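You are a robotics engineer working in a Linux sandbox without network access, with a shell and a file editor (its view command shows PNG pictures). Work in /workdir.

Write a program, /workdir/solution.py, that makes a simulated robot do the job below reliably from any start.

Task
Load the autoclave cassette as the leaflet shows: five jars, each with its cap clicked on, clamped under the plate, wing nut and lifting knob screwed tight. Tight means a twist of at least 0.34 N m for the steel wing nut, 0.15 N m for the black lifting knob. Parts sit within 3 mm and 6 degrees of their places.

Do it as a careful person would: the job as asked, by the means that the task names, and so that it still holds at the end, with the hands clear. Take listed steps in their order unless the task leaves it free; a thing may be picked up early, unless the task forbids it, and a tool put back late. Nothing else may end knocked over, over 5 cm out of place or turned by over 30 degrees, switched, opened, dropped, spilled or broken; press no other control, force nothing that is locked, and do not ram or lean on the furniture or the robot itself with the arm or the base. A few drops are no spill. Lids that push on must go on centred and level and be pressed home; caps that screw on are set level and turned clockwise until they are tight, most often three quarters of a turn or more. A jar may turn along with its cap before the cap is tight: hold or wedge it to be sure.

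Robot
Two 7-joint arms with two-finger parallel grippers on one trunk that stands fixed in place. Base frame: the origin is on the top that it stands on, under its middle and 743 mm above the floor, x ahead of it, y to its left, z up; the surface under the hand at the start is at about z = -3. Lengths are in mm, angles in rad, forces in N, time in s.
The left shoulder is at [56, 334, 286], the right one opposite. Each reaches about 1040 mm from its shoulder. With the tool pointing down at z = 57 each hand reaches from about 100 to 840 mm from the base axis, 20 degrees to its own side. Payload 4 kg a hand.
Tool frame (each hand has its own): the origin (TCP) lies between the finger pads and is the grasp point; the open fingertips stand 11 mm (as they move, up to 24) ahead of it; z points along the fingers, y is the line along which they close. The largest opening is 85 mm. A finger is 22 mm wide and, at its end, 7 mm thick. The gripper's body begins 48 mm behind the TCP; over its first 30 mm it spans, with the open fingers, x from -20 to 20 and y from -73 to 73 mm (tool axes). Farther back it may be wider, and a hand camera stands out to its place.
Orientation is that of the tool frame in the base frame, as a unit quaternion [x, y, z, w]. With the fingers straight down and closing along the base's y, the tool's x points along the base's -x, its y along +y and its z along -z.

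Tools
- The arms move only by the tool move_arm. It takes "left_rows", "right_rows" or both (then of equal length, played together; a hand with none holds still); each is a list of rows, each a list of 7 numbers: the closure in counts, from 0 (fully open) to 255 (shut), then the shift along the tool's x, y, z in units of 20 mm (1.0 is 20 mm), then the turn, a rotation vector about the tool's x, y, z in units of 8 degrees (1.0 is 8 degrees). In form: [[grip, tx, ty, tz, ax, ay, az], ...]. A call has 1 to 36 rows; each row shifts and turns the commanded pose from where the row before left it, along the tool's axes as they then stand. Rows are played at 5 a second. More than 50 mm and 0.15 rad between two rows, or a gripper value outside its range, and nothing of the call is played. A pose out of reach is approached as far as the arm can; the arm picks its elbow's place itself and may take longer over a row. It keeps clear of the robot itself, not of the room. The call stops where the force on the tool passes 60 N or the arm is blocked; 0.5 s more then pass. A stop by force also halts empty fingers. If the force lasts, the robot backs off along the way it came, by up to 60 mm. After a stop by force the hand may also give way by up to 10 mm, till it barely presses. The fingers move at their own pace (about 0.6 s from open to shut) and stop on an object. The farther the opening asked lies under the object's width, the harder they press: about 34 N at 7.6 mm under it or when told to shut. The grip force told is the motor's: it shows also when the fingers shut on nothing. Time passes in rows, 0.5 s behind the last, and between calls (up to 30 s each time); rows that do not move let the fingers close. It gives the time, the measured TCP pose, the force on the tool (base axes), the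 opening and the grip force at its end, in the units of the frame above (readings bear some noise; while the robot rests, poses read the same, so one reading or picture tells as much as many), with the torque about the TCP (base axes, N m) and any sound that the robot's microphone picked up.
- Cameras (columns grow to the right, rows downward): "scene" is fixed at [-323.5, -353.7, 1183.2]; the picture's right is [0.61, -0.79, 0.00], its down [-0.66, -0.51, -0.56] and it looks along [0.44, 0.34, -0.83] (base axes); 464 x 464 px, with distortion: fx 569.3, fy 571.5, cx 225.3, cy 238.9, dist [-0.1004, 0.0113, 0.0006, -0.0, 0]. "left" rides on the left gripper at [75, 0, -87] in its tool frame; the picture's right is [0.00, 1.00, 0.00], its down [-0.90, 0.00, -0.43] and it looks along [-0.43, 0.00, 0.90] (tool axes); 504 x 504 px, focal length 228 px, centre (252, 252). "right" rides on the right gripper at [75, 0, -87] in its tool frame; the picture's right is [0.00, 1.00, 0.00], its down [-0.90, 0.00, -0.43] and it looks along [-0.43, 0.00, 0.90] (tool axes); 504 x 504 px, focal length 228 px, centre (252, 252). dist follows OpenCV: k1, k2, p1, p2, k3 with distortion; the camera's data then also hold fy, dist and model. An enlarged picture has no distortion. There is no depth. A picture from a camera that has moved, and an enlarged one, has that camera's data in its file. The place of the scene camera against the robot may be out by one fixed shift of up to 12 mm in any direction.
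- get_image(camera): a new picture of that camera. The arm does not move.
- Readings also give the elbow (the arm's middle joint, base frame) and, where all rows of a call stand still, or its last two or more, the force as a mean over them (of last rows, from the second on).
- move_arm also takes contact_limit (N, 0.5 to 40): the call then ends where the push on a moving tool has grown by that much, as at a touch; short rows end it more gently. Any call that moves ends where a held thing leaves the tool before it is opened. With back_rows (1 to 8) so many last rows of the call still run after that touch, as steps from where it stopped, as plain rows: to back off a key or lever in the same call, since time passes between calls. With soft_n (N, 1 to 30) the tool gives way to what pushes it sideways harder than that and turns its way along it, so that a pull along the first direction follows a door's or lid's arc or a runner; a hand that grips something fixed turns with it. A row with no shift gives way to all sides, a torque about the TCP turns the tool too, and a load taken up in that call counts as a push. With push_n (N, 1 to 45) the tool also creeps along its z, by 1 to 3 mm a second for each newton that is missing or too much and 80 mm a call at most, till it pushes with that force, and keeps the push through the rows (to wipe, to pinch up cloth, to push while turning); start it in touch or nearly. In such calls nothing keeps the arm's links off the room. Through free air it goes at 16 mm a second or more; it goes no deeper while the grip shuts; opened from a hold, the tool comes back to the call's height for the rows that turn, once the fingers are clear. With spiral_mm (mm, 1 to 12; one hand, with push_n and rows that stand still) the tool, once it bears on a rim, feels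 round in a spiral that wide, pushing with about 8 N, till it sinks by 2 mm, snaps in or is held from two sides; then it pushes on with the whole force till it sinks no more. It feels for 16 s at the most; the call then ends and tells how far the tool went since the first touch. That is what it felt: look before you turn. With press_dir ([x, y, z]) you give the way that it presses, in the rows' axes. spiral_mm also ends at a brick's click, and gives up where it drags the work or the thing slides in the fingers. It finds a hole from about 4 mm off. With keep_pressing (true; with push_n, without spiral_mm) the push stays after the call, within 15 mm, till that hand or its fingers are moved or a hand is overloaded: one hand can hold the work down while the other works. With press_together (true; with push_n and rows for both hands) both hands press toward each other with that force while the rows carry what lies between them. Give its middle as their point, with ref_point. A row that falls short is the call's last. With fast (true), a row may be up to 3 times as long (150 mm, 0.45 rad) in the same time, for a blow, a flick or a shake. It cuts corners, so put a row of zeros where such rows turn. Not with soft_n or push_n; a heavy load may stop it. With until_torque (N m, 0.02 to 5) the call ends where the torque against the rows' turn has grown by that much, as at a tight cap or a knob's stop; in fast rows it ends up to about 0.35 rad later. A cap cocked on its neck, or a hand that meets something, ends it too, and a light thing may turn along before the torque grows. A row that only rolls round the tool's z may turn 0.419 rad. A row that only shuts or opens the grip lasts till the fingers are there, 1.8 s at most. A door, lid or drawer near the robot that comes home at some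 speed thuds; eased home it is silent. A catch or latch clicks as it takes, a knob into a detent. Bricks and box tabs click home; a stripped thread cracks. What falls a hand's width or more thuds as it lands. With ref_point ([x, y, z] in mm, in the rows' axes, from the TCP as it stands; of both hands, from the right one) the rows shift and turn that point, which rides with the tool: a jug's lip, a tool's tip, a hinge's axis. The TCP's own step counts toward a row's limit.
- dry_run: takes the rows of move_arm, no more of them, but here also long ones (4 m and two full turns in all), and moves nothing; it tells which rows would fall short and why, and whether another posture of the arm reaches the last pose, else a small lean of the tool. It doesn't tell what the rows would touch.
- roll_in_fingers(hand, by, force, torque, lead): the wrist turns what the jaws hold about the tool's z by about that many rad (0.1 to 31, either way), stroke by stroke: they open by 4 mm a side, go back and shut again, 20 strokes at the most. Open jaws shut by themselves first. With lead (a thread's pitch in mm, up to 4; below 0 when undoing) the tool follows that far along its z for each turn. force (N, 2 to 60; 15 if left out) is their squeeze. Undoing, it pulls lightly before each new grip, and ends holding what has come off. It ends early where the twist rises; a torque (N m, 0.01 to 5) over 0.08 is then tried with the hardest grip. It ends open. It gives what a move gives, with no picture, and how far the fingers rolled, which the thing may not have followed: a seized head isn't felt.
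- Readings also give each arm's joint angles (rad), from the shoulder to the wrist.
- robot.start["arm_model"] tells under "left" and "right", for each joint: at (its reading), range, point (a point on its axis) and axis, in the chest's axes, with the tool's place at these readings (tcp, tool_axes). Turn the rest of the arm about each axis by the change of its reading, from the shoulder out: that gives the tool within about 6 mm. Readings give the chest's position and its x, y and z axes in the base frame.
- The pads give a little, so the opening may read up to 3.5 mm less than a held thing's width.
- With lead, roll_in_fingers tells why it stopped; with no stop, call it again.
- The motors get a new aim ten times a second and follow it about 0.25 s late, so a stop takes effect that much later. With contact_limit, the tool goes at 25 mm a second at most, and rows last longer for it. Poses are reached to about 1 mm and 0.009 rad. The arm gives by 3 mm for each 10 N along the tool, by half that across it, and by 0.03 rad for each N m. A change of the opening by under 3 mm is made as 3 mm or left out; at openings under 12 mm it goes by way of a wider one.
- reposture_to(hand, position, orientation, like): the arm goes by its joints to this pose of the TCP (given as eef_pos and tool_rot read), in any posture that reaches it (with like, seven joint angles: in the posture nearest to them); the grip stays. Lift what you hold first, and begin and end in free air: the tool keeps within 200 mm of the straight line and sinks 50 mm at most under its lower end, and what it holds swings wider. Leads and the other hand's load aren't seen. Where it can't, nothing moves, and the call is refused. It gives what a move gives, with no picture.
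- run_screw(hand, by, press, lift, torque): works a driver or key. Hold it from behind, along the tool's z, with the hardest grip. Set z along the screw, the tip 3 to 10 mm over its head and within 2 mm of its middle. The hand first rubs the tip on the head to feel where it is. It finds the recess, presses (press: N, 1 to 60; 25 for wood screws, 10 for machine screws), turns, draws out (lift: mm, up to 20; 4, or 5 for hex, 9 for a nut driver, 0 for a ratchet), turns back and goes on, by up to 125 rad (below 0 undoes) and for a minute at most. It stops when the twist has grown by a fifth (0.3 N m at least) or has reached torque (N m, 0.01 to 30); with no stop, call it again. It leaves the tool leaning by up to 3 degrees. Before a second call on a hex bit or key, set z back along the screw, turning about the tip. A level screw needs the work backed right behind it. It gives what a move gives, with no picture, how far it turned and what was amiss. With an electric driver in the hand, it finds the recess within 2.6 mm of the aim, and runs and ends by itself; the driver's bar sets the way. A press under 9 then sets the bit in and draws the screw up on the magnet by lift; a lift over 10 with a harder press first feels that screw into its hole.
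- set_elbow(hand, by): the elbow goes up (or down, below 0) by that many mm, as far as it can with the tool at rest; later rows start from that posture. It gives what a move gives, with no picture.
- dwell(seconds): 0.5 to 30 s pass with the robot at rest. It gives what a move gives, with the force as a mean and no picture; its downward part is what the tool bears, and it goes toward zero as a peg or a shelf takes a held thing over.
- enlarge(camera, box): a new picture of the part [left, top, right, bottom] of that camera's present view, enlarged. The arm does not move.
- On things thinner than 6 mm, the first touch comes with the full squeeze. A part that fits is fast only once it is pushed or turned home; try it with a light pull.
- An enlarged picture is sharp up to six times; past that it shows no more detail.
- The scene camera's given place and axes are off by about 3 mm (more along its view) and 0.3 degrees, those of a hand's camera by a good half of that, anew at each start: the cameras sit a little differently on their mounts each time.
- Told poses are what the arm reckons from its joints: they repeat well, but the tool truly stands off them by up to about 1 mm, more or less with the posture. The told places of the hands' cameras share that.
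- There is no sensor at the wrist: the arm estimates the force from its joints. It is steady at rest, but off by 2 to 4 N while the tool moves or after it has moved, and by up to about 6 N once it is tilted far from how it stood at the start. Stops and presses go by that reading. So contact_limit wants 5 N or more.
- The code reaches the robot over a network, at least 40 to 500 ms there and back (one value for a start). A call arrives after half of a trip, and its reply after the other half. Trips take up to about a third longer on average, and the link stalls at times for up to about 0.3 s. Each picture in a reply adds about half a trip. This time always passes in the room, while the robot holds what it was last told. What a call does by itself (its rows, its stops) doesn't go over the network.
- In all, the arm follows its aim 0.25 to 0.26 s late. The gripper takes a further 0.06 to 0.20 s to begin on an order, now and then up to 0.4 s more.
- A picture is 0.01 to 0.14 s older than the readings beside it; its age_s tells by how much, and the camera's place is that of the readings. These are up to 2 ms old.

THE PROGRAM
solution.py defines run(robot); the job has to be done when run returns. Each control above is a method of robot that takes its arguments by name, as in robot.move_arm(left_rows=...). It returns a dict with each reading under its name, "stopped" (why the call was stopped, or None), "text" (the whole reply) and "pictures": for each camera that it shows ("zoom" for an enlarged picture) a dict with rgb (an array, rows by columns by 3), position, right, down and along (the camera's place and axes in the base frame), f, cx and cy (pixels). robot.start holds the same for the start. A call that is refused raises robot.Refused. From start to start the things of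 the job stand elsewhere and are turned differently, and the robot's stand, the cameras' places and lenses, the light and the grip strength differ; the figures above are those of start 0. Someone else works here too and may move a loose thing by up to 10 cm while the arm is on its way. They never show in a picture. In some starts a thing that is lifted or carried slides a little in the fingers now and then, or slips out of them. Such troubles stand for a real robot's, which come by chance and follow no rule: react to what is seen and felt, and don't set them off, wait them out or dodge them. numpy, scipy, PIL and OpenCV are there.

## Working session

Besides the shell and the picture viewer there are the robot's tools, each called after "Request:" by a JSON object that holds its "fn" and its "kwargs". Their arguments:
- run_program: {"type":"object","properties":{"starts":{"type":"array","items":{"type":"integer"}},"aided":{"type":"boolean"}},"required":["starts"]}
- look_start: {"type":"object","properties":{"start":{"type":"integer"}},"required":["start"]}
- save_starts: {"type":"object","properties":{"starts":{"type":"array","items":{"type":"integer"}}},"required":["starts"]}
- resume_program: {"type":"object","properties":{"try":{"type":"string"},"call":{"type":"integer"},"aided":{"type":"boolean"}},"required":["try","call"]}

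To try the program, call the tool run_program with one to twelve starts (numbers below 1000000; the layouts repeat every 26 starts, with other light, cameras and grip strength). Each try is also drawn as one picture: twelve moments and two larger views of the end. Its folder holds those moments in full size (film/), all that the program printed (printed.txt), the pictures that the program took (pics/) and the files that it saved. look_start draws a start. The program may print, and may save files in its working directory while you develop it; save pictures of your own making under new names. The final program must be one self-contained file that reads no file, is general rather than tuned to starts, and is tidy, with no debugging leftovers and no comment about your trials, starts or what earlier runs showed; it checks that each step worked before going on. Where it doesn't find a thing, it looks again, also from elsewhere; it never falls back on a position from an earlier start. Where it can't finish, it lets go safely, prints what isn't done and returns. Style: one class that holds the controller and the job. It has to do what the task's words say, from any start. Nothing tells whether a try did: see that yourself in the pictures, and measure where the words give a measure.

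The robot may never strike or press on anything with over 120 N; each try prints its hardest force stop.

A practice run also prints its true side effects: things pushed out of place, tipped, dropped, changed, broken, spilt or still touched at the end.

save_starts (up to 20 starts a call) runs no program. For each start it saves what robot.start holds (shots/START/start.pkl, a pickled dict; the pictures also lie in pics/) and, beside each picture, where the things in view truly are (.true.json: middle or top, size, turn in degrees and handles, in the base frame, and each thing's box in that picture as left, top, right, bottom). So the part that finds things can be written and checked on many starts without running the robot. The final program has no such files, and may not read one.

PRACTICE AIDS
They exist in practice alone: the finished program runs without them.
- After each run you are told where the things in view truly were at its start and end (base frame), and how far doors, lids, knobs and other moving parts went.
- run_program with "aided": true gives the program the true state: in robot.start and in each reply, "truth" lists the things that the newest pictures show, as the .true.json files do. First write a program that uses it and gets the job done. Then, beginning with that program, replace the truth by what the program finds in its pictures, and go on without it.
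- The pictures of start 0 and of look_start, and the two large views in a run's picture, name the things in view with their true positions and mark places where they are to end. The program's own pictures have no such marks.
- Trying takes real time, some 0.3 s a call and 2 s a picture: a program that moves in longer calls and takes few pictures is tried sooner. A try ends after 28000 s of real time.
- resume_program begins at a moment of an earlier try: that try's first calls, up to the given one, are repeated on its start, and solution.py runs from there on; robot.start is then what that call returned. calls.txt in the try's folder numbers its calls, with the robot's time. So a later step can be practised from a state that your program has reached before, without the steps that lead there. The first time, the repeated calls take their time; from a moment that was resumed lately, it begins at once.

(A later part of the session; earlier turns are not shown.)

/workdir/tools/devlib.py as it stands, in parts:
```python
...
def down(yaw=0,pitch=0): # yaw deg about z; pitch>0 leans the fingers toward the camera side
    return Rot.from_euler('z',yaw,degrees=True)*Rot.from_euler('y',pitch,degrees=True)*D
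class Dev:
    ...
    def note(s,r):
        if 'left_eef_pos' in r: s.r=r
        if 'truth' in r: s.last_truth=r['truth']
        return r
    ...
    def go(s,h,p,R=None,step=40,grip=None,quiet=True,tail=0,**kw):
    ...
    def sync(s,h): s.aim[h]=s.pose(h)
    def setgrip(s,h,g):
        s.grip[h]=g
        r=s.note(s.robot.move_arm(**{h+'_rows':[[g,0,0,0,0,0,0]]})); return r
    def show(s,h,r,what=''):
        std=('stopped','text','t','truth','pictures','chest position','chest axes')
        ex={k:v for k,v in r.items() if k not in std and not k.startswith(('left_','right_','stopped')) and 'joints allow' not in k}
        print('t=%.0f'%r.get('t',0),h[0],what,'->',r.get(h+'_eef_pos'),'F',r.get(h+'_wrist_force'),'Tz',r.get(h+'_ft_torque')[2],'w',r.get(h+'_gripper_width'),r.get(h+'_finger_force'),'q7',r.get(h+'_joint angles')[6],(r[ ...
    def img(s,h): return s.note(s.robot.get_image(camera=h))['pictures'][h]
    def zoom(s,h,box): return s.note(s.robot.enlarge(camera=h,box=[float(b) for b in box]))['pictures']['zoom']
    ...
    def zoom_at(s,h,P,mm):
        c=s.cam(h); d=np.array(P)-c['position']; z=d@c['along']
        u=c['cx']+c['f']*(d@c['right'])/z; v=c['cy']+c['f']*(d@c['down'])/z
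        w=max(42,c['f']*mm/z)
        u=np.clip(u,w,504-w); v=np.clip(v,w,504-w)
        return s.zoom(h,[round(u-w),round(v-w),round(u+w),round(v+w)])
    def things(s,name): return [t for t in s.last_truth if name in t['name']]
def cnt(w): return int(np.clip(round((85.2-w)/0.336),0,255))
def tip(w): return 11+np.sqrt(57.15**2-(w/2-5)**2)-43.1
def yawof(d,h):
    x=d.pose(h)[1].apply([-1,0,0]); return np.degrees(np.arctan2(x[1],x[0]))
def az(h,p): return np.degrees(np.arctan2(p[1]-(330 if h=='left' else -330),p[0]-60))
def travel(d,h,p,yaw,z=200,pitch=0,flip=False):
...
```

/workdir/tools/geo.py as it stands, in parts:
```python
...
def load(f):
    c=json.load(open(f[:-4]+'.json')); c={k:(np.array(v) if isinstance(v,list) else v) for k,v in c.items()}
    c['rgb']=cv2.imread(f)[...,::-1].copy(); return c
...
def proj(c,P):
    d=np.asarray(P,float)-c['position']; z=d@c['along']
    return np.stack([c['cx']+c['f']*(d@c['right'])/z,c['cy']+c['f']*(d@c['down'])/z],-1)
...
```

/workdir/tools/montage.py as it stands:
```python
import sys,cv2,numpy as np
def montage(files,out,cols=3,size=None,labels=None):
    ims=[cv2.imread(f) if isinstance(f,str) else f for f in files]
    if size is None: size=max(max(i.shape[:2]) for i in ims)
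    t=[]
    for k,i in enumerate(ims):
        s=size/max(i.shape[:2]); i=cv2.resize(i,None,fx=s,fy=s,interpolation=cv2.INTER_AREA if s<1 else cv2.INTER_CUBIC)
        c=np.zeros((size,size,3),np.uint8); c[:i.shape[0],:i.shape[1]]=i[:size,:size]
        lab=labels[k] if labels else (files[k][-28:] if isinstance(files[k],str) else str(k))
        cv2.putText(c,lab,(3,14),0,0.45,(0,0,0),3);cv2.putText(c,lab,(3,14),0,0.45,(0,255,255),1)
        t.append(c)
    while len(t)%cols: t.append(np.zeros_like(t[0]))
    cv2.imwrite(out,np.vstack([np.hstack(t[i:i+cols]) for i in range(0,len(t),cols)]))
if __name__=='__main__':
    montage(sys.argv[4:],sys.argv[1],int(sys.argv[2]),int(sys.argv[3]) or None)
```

```bash
cd /workdir
cat > solution.py <<'E'
import sys; sys.path.insert(0,'/workdir/tools')
from devlib import *
def run(robot):
    r0=robot.dwell(seconds=0.5); robot.start.update({k:v for k,v in r0.items() if k!='pictures'})
    d=Dev(robot); h='right'; Z=-2; C=np.array([364.7,-35.8])
    d.setgrip(h,cnt(62)); d.go(h,[*C,220])
    def knob():
        d.img(h); t=d.things('knob')[0]; a=np.radians(t['yaw']-90); u=np.array([np.cos(a),np.sin(a),0]); print(t)
        return np.array(t['centre'])-7*u,u,t
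    d.grip[h]=cnt(45)
    travel(d,h,(267,-175),-129,flip=True); P,u,t=knob()
    d.go(h,[P[0],P[1],200]); d.go(h,[P[0],P[1],6+tip(28)+4],tail=2); d.setgrip(h,255); d.show(h,d.r,'knob')
    S=np.array([300,130.]); a=az(h,S); yw=yawof(d,h); same=abs((yw+129+180)%360-180)<90
    travel(d,h,S,a if same else a+180,z=215) if not same else travel(d,h,S,a+12,z=215)
    d.go(h,[*S,6+tip(28)+12]); d.go(h,[*S,6+tip(28)],step=2,contact_limit=6); d.setgrip(h,cnt(45)); d.go(h,[*S,150])
    P,u,t=knob(); ua=np.degrees(np.arctan2(u[1],u[0])); print('u',ua,'az',a)
    travel(d,h,S,ua+180,z=150)
    R=down(ua+180,-55); zt=R.apply([0,0,1]); print('camera low', zt)
E
python3 - <<'E'
import sys; sys.path.insert(0,'/workdir/tools')
from devlib import *
for p in (55,-35):
    R=down(180,p); print(p,'z',R.apply([0,0,1]).round(2),'cam',R.apply([75,0,-87]).round(0))
E
```

```text
55 z [ 0.82 -0.   -0.57] cam [-28.   0. 111.]
-35 z [-0.57  0.   -0.82] cam [111.  -0.  28.]
```

```bash
cd /workdir; python3 - <<'E'
s=open('solution.py').read()
a=s.index("    travel(d,h,S,a if same")
s=s[:a]+'''    travel(d,h,S,a+(60 if same else 180),z=215)
    d.go(h,[*S,6+tip(28)+12]); d.go(h,[*S,6+tip(28)],step=2,contact_limit=6); d.setgrip(h,cnt(45)); d.go(h,[*S,150])
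    P,u,t=knob(); ua=np.degrees(np.arctan2(u[1],u[0])); print('u',ua,'az',a,same)
    travel(d,h,S,ua+180,z=150)
    R=down(ua+180,55); zt=R.apply([0,0,1]); L=tip(28)-6
    G=P-zt*L
    d.go(h,G-zt*50+[0,0,40],R,quiet=False); d.img(h); d.go(h,G-zt*30); d.go(h,G,tail=2,quiet=False); d.setgrip(h,255); d.show(h,d.r,'knob')
    d.go(h,G+[0,0,60]); d.zoom(h,[152,230,352,430])
    R=down(ua+180,-35); zt=R.apply([0,0,1]); G=np.array([P[0],P[1],6+24])-zt*L
    d.go(h,G+[0,0,50],R,quiet=False); d.go(h,G+[0,0,8]); d.go(h,G-[0,0,5],step=2,contact_limit=5,quiet=False); d.img('scene'); d.img('left')
    d.setgrip(h,cnt(45)); d.go(h,G-zt*60); d.go(h,G-zt*60+[0,0,60],down(ua+180))
    d.img(h); t=d.things('knob')[0]; print(t); P=np.array(t['centre'])
    d.go(h,[P[0],P[1],120]); d.zoom_at(h,P,25); d.go(h,[P[0],P[1],6+34-18+tip(28)],tail=2); d.setgrip(h,255); d.show(h,d.r,'knob')
    # foot is 16+tip below the TCP
    travel(d,h,C,az(h,C)+270,z=220); d.go(h,[*C,140+16+tip(28)+12],tail=2); d.zoom(h,[152,230,352,430])
    d.go(h,[*C,160],step=2,contact_limit=6,quiet=False); d.zoom(h,[152,230,352,430]); d.img(h)
'''
open('solution.py','w').write(s)
E
```

```text
(no output)
```

Request:
{"fn": "resume_program", "kwargs": {"try": "014_start16", "call": 244, "aided": true}}

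```text
start 16: the program ran to its end; ended at 492 s after 44 calls; force stops 2, the hardest at 78 N; side effects: ac knob is still touched; picture: runs/015_start16/film.png
truly, at the start (base frame, mm): steel cassette base middle [364.0, -36.0, 69.0], turned -89.0 degrees; squash paste jar middle [420.0, 322.0, 41.0], turned -179.0 degrees; squash paste jar middle [316.0, 116.0, 41.0], turned 83.0 degrees; squash paste jar middle [394.0, 119.0, 41.0], turned -154.0 degrees; squash paste jar middle [528.0, -48.0, 33.0], turned 105.0 degrees; squash paste jar middle [230.0, 203.0, 41.0], turned -156.0 degrees; clamping plate middle [419.0, -278.0, 16.0], turned -91.0 degrees; red buffer ring middle [256.0, -464.0, 4.0], turned -154.0 degrees; gold press-on cap middle [122.0, 82.0, 4.0], turned -36.0 degrees; gold press-on cap middle [495.0, 318.0, 12.0], turned 178.0 degrees; gold press-on cap middle [388.0, 411.0, 4.0], turned 47.0 degrees; gold press-on cap middle [257.0, 328.0, 12.0], turned -73.0 degrees; gold press-on cap middle [162.0, -12.0, 4.0], turned -88.0 degrees; steel wing nut middle [149.0, -395.0, 8.0], turned 106.0 degrees; black lifting knob middle [265.0, -173.0, 20.0], turned -74.0 degrees; cassette leaflet middle [660.0, 243.0, 131.0], turned -88.0 degrees
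truly, at the end (base frame, mm): steel cassette base middle [365.0, -36.0, 69.0], turned -89.0 degrees; squash paste jar middle [305.0, -36.0, 45.0], turned 91.0 degrees; clamping plate middle [365.0, -35.0, 93.0], turned -43.0 degrees; red buffer ring middle [365.0, -35.0, 109.0], turned -88.0 degrees; steel wing nut middle [365.0, -36.0, 126.0], turned -107.0 degrees; black lifting knob middle [353.0, -22.0, 148.0], turned -72.0 degrees; cassette parts board middle [369.0, -277.0, 2.0], turned -91.0 degrees; paste jar board middle [359.0, 229.0, 2.0], turned -89.0 degrees; cassette leaflet middle [660.0, 243.0, 131.0], turned -88.0 degrees
90, 'foot_top_z': [2.0, 37.0]}
u 122.99999999999999 az 62.447188423282206 True
t=466 r go [332.3  84.2  98.2] -> [334.1, 84.1, 99.4] F [0.8, -0.2, 2.4] Tz 0.05 w 45.1 0.1 q7 0.866  
t=467 r go [323.4  97.9  46.7] -> [337.9, 83.2, 90.9] F [-1.5, 0.6, -0.1] Tz -0.25 w 45.1 0.2 q7 0.785 stopped in row 2 (right hand): the force on the tool passed its limit  {'stops so far': '1, the hardest at 76 N'}
t=468 r go [310.  118.5  29.5] -> [333.9, 103.5, 71.4] F [1.6, 1.4, 2.0] Tz 0.12 w 45.1 0.1 q7 0.71 stopped in row 3 (right hand): the force on the tool passed its limit  {'heard': 'pop', 'stops so far': '2, the hardest at 78 N'}
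t=470 r knob -> [334.0, 103.2, 71.3] F [2.4, -0.3, 0.4] Tz 0.0 w 0.0 74.4 q7 0.719  {'heard': 'snap', 'stops so far': '2, the hardest at 78 N'}
t=474 r go [296.1 140.   95. ] -> [296.4, 140.0, 95.8] F [-0.9, -0.3, -0.2] Tz -0.23 w 0.0 74.1 q7 0.347  {'stops so far': '2, the hardest at 78 N'}
t=476 r go [296.1 140.   40. ] -> [296.2, 140.8, 58.5] F [-0.5, -1.2, 1.1] Tz -0.05 w 0.0 73.4 q7 0.311 stopped in row 3 (right hand): the force on the tool changed by as muc {'stops so far': '2, the hardest at 78 N'}
t=480 r go [277.3 168.8 154.2] -> [277.8, 167.9, 95.9] F [-0.9, -1.6, -0.2] Tz 0.06 w 45.6 0.0 q7 0.372  {'right hand out of reach, approached as far as the arm can': 'row 1 (row 1: the arm would meet the other arm; short by 10.0 mm and 0.105 rad)', 'stops so far': '2, the hardest at 78 N'}
{'name': 'black lifting knob', 'centre': [298.0, 137.0, 19.0], 'size': [28.0, 28.0, 34.0], 'yaw': -147.0, 'tilt': 90, 'foot_top_z': [2.0, 37.0]}
t=480 r go [298. 137. 120.] -> [277.9, 168.1, 96.1] F [-0.7, -1.6, -0.1] Tz 0.04 w 45.6 0.0 q7 0.372  {'right hand out of reach, approached as far as the arm can': 'row 1 (row 1: the arm would meet the other arm; short by 22.0 mm and 0.0 rad)', 'stops so far': '2, the hardest at 78 N'}
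t=483 r knob -> [297.8, 136.6, 46.1] F [0.6, -2.2, -0.6] Tz 0.09 w 26.8 92.6 q7 0.295  {'stops so far': '2, the hardest at 78 N'}
t=485 r go [298. 137. 220.] -> [297.6, 136.8, 111.1] F [-1.0, -0.7, 0.1] Tz 0.02 w 26.8 92.4 q7 0.346  {'right hand out of reach, approached as far as the arm can': 'row 2 (row 2: the arm would meet the other arm; short by 4.0 mm and 0.0 rad)', 'stops so far': '2, the hardest at 78 N'}
t=492 r go [364.7 -35.8 160. ] -> [363.1, -32.4, 169.9] F [0.3, -0.3, 1.1] Tz -0.13 w 26.8 92.9 q7 0.733 stopped in row 15 (right hand): the force on the tool changed by as mu {'stops so far': '2, the hardest at 78 N'}
```

```bash
cd /workdir; R=$(ls -d runs/* | tail -1); tail -2 $R/calls.txt; cut -c1-200 $R/printed.txt | head -8; python3 tools/montage.py out/m1.png 4 400 $(ls $R/pics/*.png | grep -v "000_" | tail -8)
```

```text
287 491.9 s enlarge
288 492.1 s get_image
{'name': 'black lifting knob', 'centre': [267.0, -175.0, 20.0], 'size': [28.0, 28.0, 34.0], 'yaw': -39.0, 'tilt': 90, 'foot_top_z': [3.0, 37.0]}
t=445 r knob -> [271.2, -168.5, 34.4] F [-0.7, -1.0, 0.2] Tz -0.07 w 26.8 92.2 q7 -0.963  
t=455 r go [300.  130.   30.3] -> [301.7, 130.6, 34.2] F [1.2, 0.3, 0.4] Tz 0.03 w 26.8 92.6 q7 -2.491 stopped in row 6 (right hand): the force on the tool changed by as muc 
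{'name': 'black lifting knob', 'centre': [298.0, 137.0, 19.0], 'size': [28.0, 28.0, 34.0], 'yaw': -147.0, 'tilt': 90, 'foot_top_z': [2.0, 37.0]}
u 122.99999999999999 az 62.447188423282206 True
t=466 r go [332.3  84.2  98.2] -> [334.1, 84.1, 99.4] F [0.8, -0.2, 2.4] Tz 0.05 w 45.1 0.1 q7 0.866  
t=467 r go [323.4  97.9  46.7] -> [337.9, 83.2, 90.9] F [-1.5, 0.6, -0.1] Tz -0.25 w 45.1 0.2 q7 0.785 stopped in row 2 (right hand): the force on the tool passed its limit  {'stops so far': '1, the h
t=468 r go [310.  118.5  29.5] -> [333.9, 103.5, 71.4] F [1.6, 1.4, 2.0] Tz 0.12 w 45.1 0.1 q7 0.71 stopped in row 3 (right hand): the force on the tool passed its limit  {'heard': 'pop', 'stops so fa
```

View /workdir/out/m1.png

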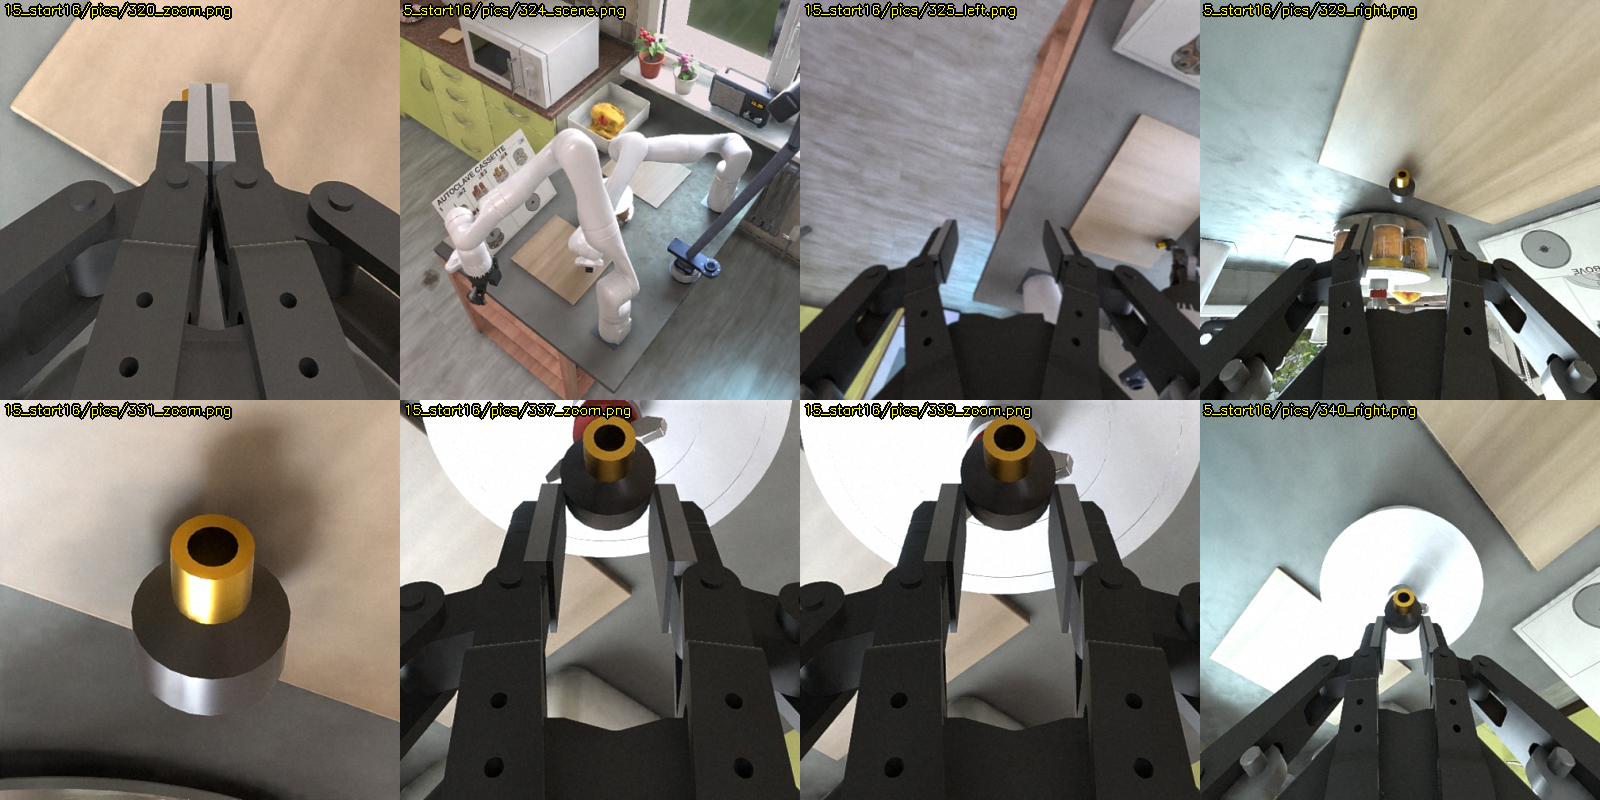

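```bash
cd /workdir
cat > solution.py <<'E'
import sys; sys.path.insert(0,'/workdir/tools')
from devlib import *
import re, pickle
def run(robot):
    d=Dev(robot)
    def rp(h,p,R):
        d.note(robot.reposture_to(hand=h,position=list(map(float,p)),orientation=list(R.as_quat()))); d.sync(h); print(h,d.r[h+'_joint angles'])
    rp('right',[400,-180,230],down(180))
    rp('left',[400,100,330],down(90,90))
    d.img('left'); d.zoom('left',[130,20,380,270])
    d.go('right',[400,-180,230],down(270)); d.zoom('left',[130,20,380,270])
    d.setgrip('right',cnt(52)); d.zoom('left',[130,20,380,270]); d.setgrip('right',0)
    rp('left',[350,480,300],down(200))
    def probe(h,poses,g):
        rows=[];cur=d.aim[h]
        for p,R in poses:
            R0=cur[1]; rows.append([g,*map(float,R0.inv().apply(np.array(p)-cur[0])/20),*map(float,np.degrees((R0.inv()*R).as_rotvec())/8)]); cur=(np.array(p,float),R)
        return robot.dry_run(**{h+'_rows':rows})['text']
    rp('right',[400,-330,200],down(180))
    B=np.array([60,-330.])
    for g in (cnt(45),0):
      for yaw,pitch in ((180,-30),(180,-40),(180,-50),(30,35),(30,45)):
        R=down(yaw,pitch); u=np.array([1,0.]) if yaw==180 else np.array([np.cos(.35),np.sin(.35)])
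        print(g,yaw,pitch,probe('right',[([400,-330,200],down((yaw+180)/2)),([400,-330,150],R),([*(B+u*260),20],R),([*(B+u*30),20],R)],g)[:200])
    # other arm, vertical tool next to the left arm's base; mast
    for yaw in (180,270,90,0+20):
        R=down(yaw+90); print('leftbase',yaw,probe('right',[([300,-100,200],down(230)),([150,100,200],down((230+yaw+90)/2)),([60,100,20],R),([60,330,20],R)],cnt(66))[:200])
    for yaw in (180,270,200):
        R=down(yaw); print('mast',yaw,probe('right',[([300,0,200],R),([300,0,20],R),([0,0,20],R)],cnt(66))[:200])
    for yaw in (180,270):
        R=down(yaw); print('mast high',yaw,probe('right',[([300,0,200],R),([0,0,200],R)],cnt(66))[:200])
E
```

```text
(no output)
```

Request:
{"fn": "run_program", "kwargs": {"starts": [16], "aided": true}}

```text
start 16: the program ran to its end; ended at 30 s after 30 calls; force stops 0; side effects: none; picture: runs/016_start16/film.png
truly, at the start (base frame, mm): steel cassette base middle [364.0, -36.0, 69.0], turned -89.0 degrees; squash paste jar middle [420.0, 322.0, 41.0], turned -179.0 degrees; squash paste jar middle [316.0, 116.0, 41.0], turned 83.0 degrees; squash paste jar middle [394.0, 119.0, 41.0], turned -154.0 degrees; squash paste jar middle [528.0, -48.0, 33.0], turned 105.0 degrees; squash paste jar middle [230.0, 203.0, 41.0], turned -156.0 degrees; clamping plate middle [419.0, -278.0, 16.0], turned -91.0 degrees; red buffer ring middle [256.0, -464.0, 4.0], turned -154.0 degrees; gold press-on cap middle [122.0, 82.0, 4.0], turned -36.0 degrees; gold press-on cap middle [495.0, 318.0, 12.0], turned 178.0 degrees; gold press-on cap middle [388.0, 411.0, 4.0], turned 47.0 degrees; gold press-on cap middle [257.0, 328.0, 12.0], turned -73.0 degrees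; gold press-on cap middle [162.0, -12.0, 4.0], turned -88.0 degrees; steel wing nut middle [149.0, -395.0, 8.0], turned 106.0 degrees; black lifting knob middle [265.0, -173.0, 20.0], turned -74.0 degrees; cassette leaflet middle [660.0, 243.0, 131.0], turned -88.0 degrees
truly, at the end (base frame, mm): steel cassette base middle [364.0, -36.0, 69.0], turned -89.0 degrees; squash paste jar middle [420.0, 322.0, 41.0], turned -179.0 degrees; squash paste jar middle [316.0, 116.0, 41.0], turned 83.0 degrees; squash paste jar middle [394.0, 119.0, 41.0], turned -154.0 degrees; squash paste jar middle [528.0, -48.0, 33.0], turned 105.0 degrees; squash paste jar middle [230.0, 203.0, 41.0], turned -156.0 degrees; clamping plate middle [419.0, -278.0, 16.0], turned -91.0 degrees; red buffer ring middle [256.0, -464.0, 4.0], turned -154.0 degrees; gold press-on cap middle [122.0, 82.0, 4.0], turned -36.0 degrees; gold press-on cap middle [495.0, 318.0, 12.0], turned 178.0 degrees; gold press-on cap middle [388.0, 411.0, 4.0], turned 47.0 degrees; gold press-on cap middle [257.0, 328.0, 12.0], turned -73.0 degrees; gold press-on cap middle [162.0, -12.0, 4.0], turned -88.0 degrees; steel wing nut middle [149.0, -395.0, 8.0], turned 106.0 degrees; black lifting knob middle [265.0, -173.0, 20.0], turned -74.0 degrees; cassette parts board middle [369.0, -277.0, 2.0], turned -91.0 degrees
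 0.0 rad; no clear posture reaches the last pose from here)
0 180 -30 right hand would fall short: row 4 (row 4: joint 4 at its end (1 is at the shoulder); short by 62.0 mm and 0.0 rad; no clear posture reaches the last pose from here)
0 180 -40 right hand would fall short: row 4 (row 4: joint 4 at its end (1 is at the shoulder); short by 16.0 mm and 0.0 rad; no clear posture reaches the last pose from here)
0 180 -50 right hand would fall short: row 4 (row 4: the arm would meet the robot's body; short by 13.0 mm and 0.0 rad; no clear posture reaches the last pose from here)
0 30 35 right hand would fall short: row 4 (row 4: the arm would meet the robot's body; short by 52.0 mm and 0.0 rad; no clear posture reaches the last pose from here)
0 30 45 right hand would fall short: row 4 (row 4: the arm would meet the robot's body; short by 30.0 mm and 0.0 rad; no clear posture reaches the last pose from here)
leftbase 180 right hand would fall short: row 4 (row 4: the arm would meet the robot's body; short by 150.0 mm and 0.0 rad; no clear posture reaches the last pose from here)
leftbase 270 right hand would fall short: row 4 (row 4: the arm would meet the other arm; short by 128.0 mm and 0.0 rad; no clear posture reaches the last pose from here)
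leftbase 90 right hand would fall short: row 4 (row 4: the arm would meet the other arm; short by 131.0 mm and 0.0 rad; no clear posture reaches the last pose from here)
leftbase 20 right hand would fall short: row 4 (row 4: the arm would meet the other arm; short by 134.0 mm and 0.0 rad; no clear posture reaches the last pose from here)
mast 180 right hand would fall short: row 3 (row 3: the arm would meet the robot's body; short by 74.0 mm and 0.0 rad; no clear posture reaches the last pose from here)
mast 270 right hand would fall short: row 3 (row 3: the arm would meet the robot's body; short by 113.0 mm and 0.0 rad; no clear posture reaches the last pose from here)
mast 200 right hand would fall short: row 3 (row 3: the arm would meet the robot's body; short by 77.0 mm and 0.0 rad; no clear posture reaches the last pose from here)
mast high 180 right hand would fall short: row 2 (row 2: the arm would meet the robot's body; short by 26.0 mm and 0.0 rad; no clear posture reaches the last pose from here; it does with the tool turned by [0.0, 0.
mast high 270 right hand would fall short: row 2 (row 2: the arm would meet the robot's body; short by 59.0 mm and 0.0 rad; no clear posture reaches the last pose from here)
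```

```bash
cd /workdir; R=$(ls -d runs/* | tail -1); cut -c1-170 $R/printed.txt | sed 's/right hand would fall short//; s/(1 is at the shoulder)//' | head -14; cat > /tmp/a.py <<'E'
import sys,glob; sys.path.insert(0,'tools')
from geo import *
ims=[]
for f in sorted(glob.glob(sys.argv[1]+'/pics/*zoom.png')):
    c=load(f); X,Zz=np.meshgrid(np.arange(-130,130,.6),np.arange(330,-40,-.6))
    uv=proj(c,np.stack([400+X,np.full_like(X,-180),230+Zz],-1)).astype(np.float32)
    t=cv2.remap(c['rgb'],uv[...,0],uv[...,1],1)[...,::-1].copy(); t=(255*(t/255.)**.6).astype(np.uint8)
    for x in range(-100,101,50): cv2.line(t,(int((x+130)/.6),0),(int((x+130)/.6),999),(0,255,255),1)
    for z in range(0,330,50): cv2.line(t,(0,int((330-z)/.6)),(999,int((330-z)/.6)),(0,255,255),1); cv2.putText(t,str(z),(2,int((330-z)/.6)),0,.4,(0,0,255))
    ims.append(t)
cv2.imwrite('out/m1.png',np.hstack(ims))
E
python3 /tmp/a.py $R
```

```text
right [0.986, 0.269, 0.719, 1.871, -0.197, 1.075, -0.19]
left [-1.025, 1.255, -1.396, 2.155, -0.695, 0.578, 2.171]
left [-2.501, -0.342, -1.616, 1.787, -0.347, 1.354, 0.613]
right [0.613, 0.246, 0.752, 2.019, -0.204, 0.953, 0.244]
120 180 -30 : row 4 (row 4: joint 4 at its end ; short by 62.0 mm and 0.0 rad; no clear posture reaches the last pose fro
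120 180 -40 : row 4 (row 4: joint 4 at its end ; short by 16.0 mm and 0.0 rad; no clear posture reaches the last pose fro
120 180 -50 : row 4 (row 4: the arm would meet the robot's body; short by 13.0 mm and 0.0 rad; no clear posture reaches the last pose from here
120 30 35 : row 4 (row 4: the arm would meet the robot's body; short by 52.0 mm and 0.0 rad; no clear posture reaches the last pose from here)
120 30 45 : row 4 (row 4: the arm would meet the robot's body; short by 30.0 mm and 0.0 rad; no clear posture reaches the last pose from here)
0 180 -30 : row 4 (row 4: joint 4 at its end ; short by 62.0 mm and 0.0 rad; no clear posture reaches the last pose from 
0 180 -40 : row 4 (row 4: joint 4 at its end ; short by 16.0 mm and 0.0 rad; no clear posture reaches the last pose from 
0 180 -50 : row 4 (row 4: the arm would meet the robot's body; short by 13.0 mm and 0.0 rad; no clear posture reaches the last pose from here)
0 30 35 : row 4 (row 4: the arm would meet the robot's body; short by 52.0 mm and 0.0 rad; no clear posture reaches the last pose from here)
0 30 45 : row 4 (row 4: the arm would meet the robot's body; short by 30.0 mm and 0.0 rad; no clear posture reaches the last pose from here)
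```

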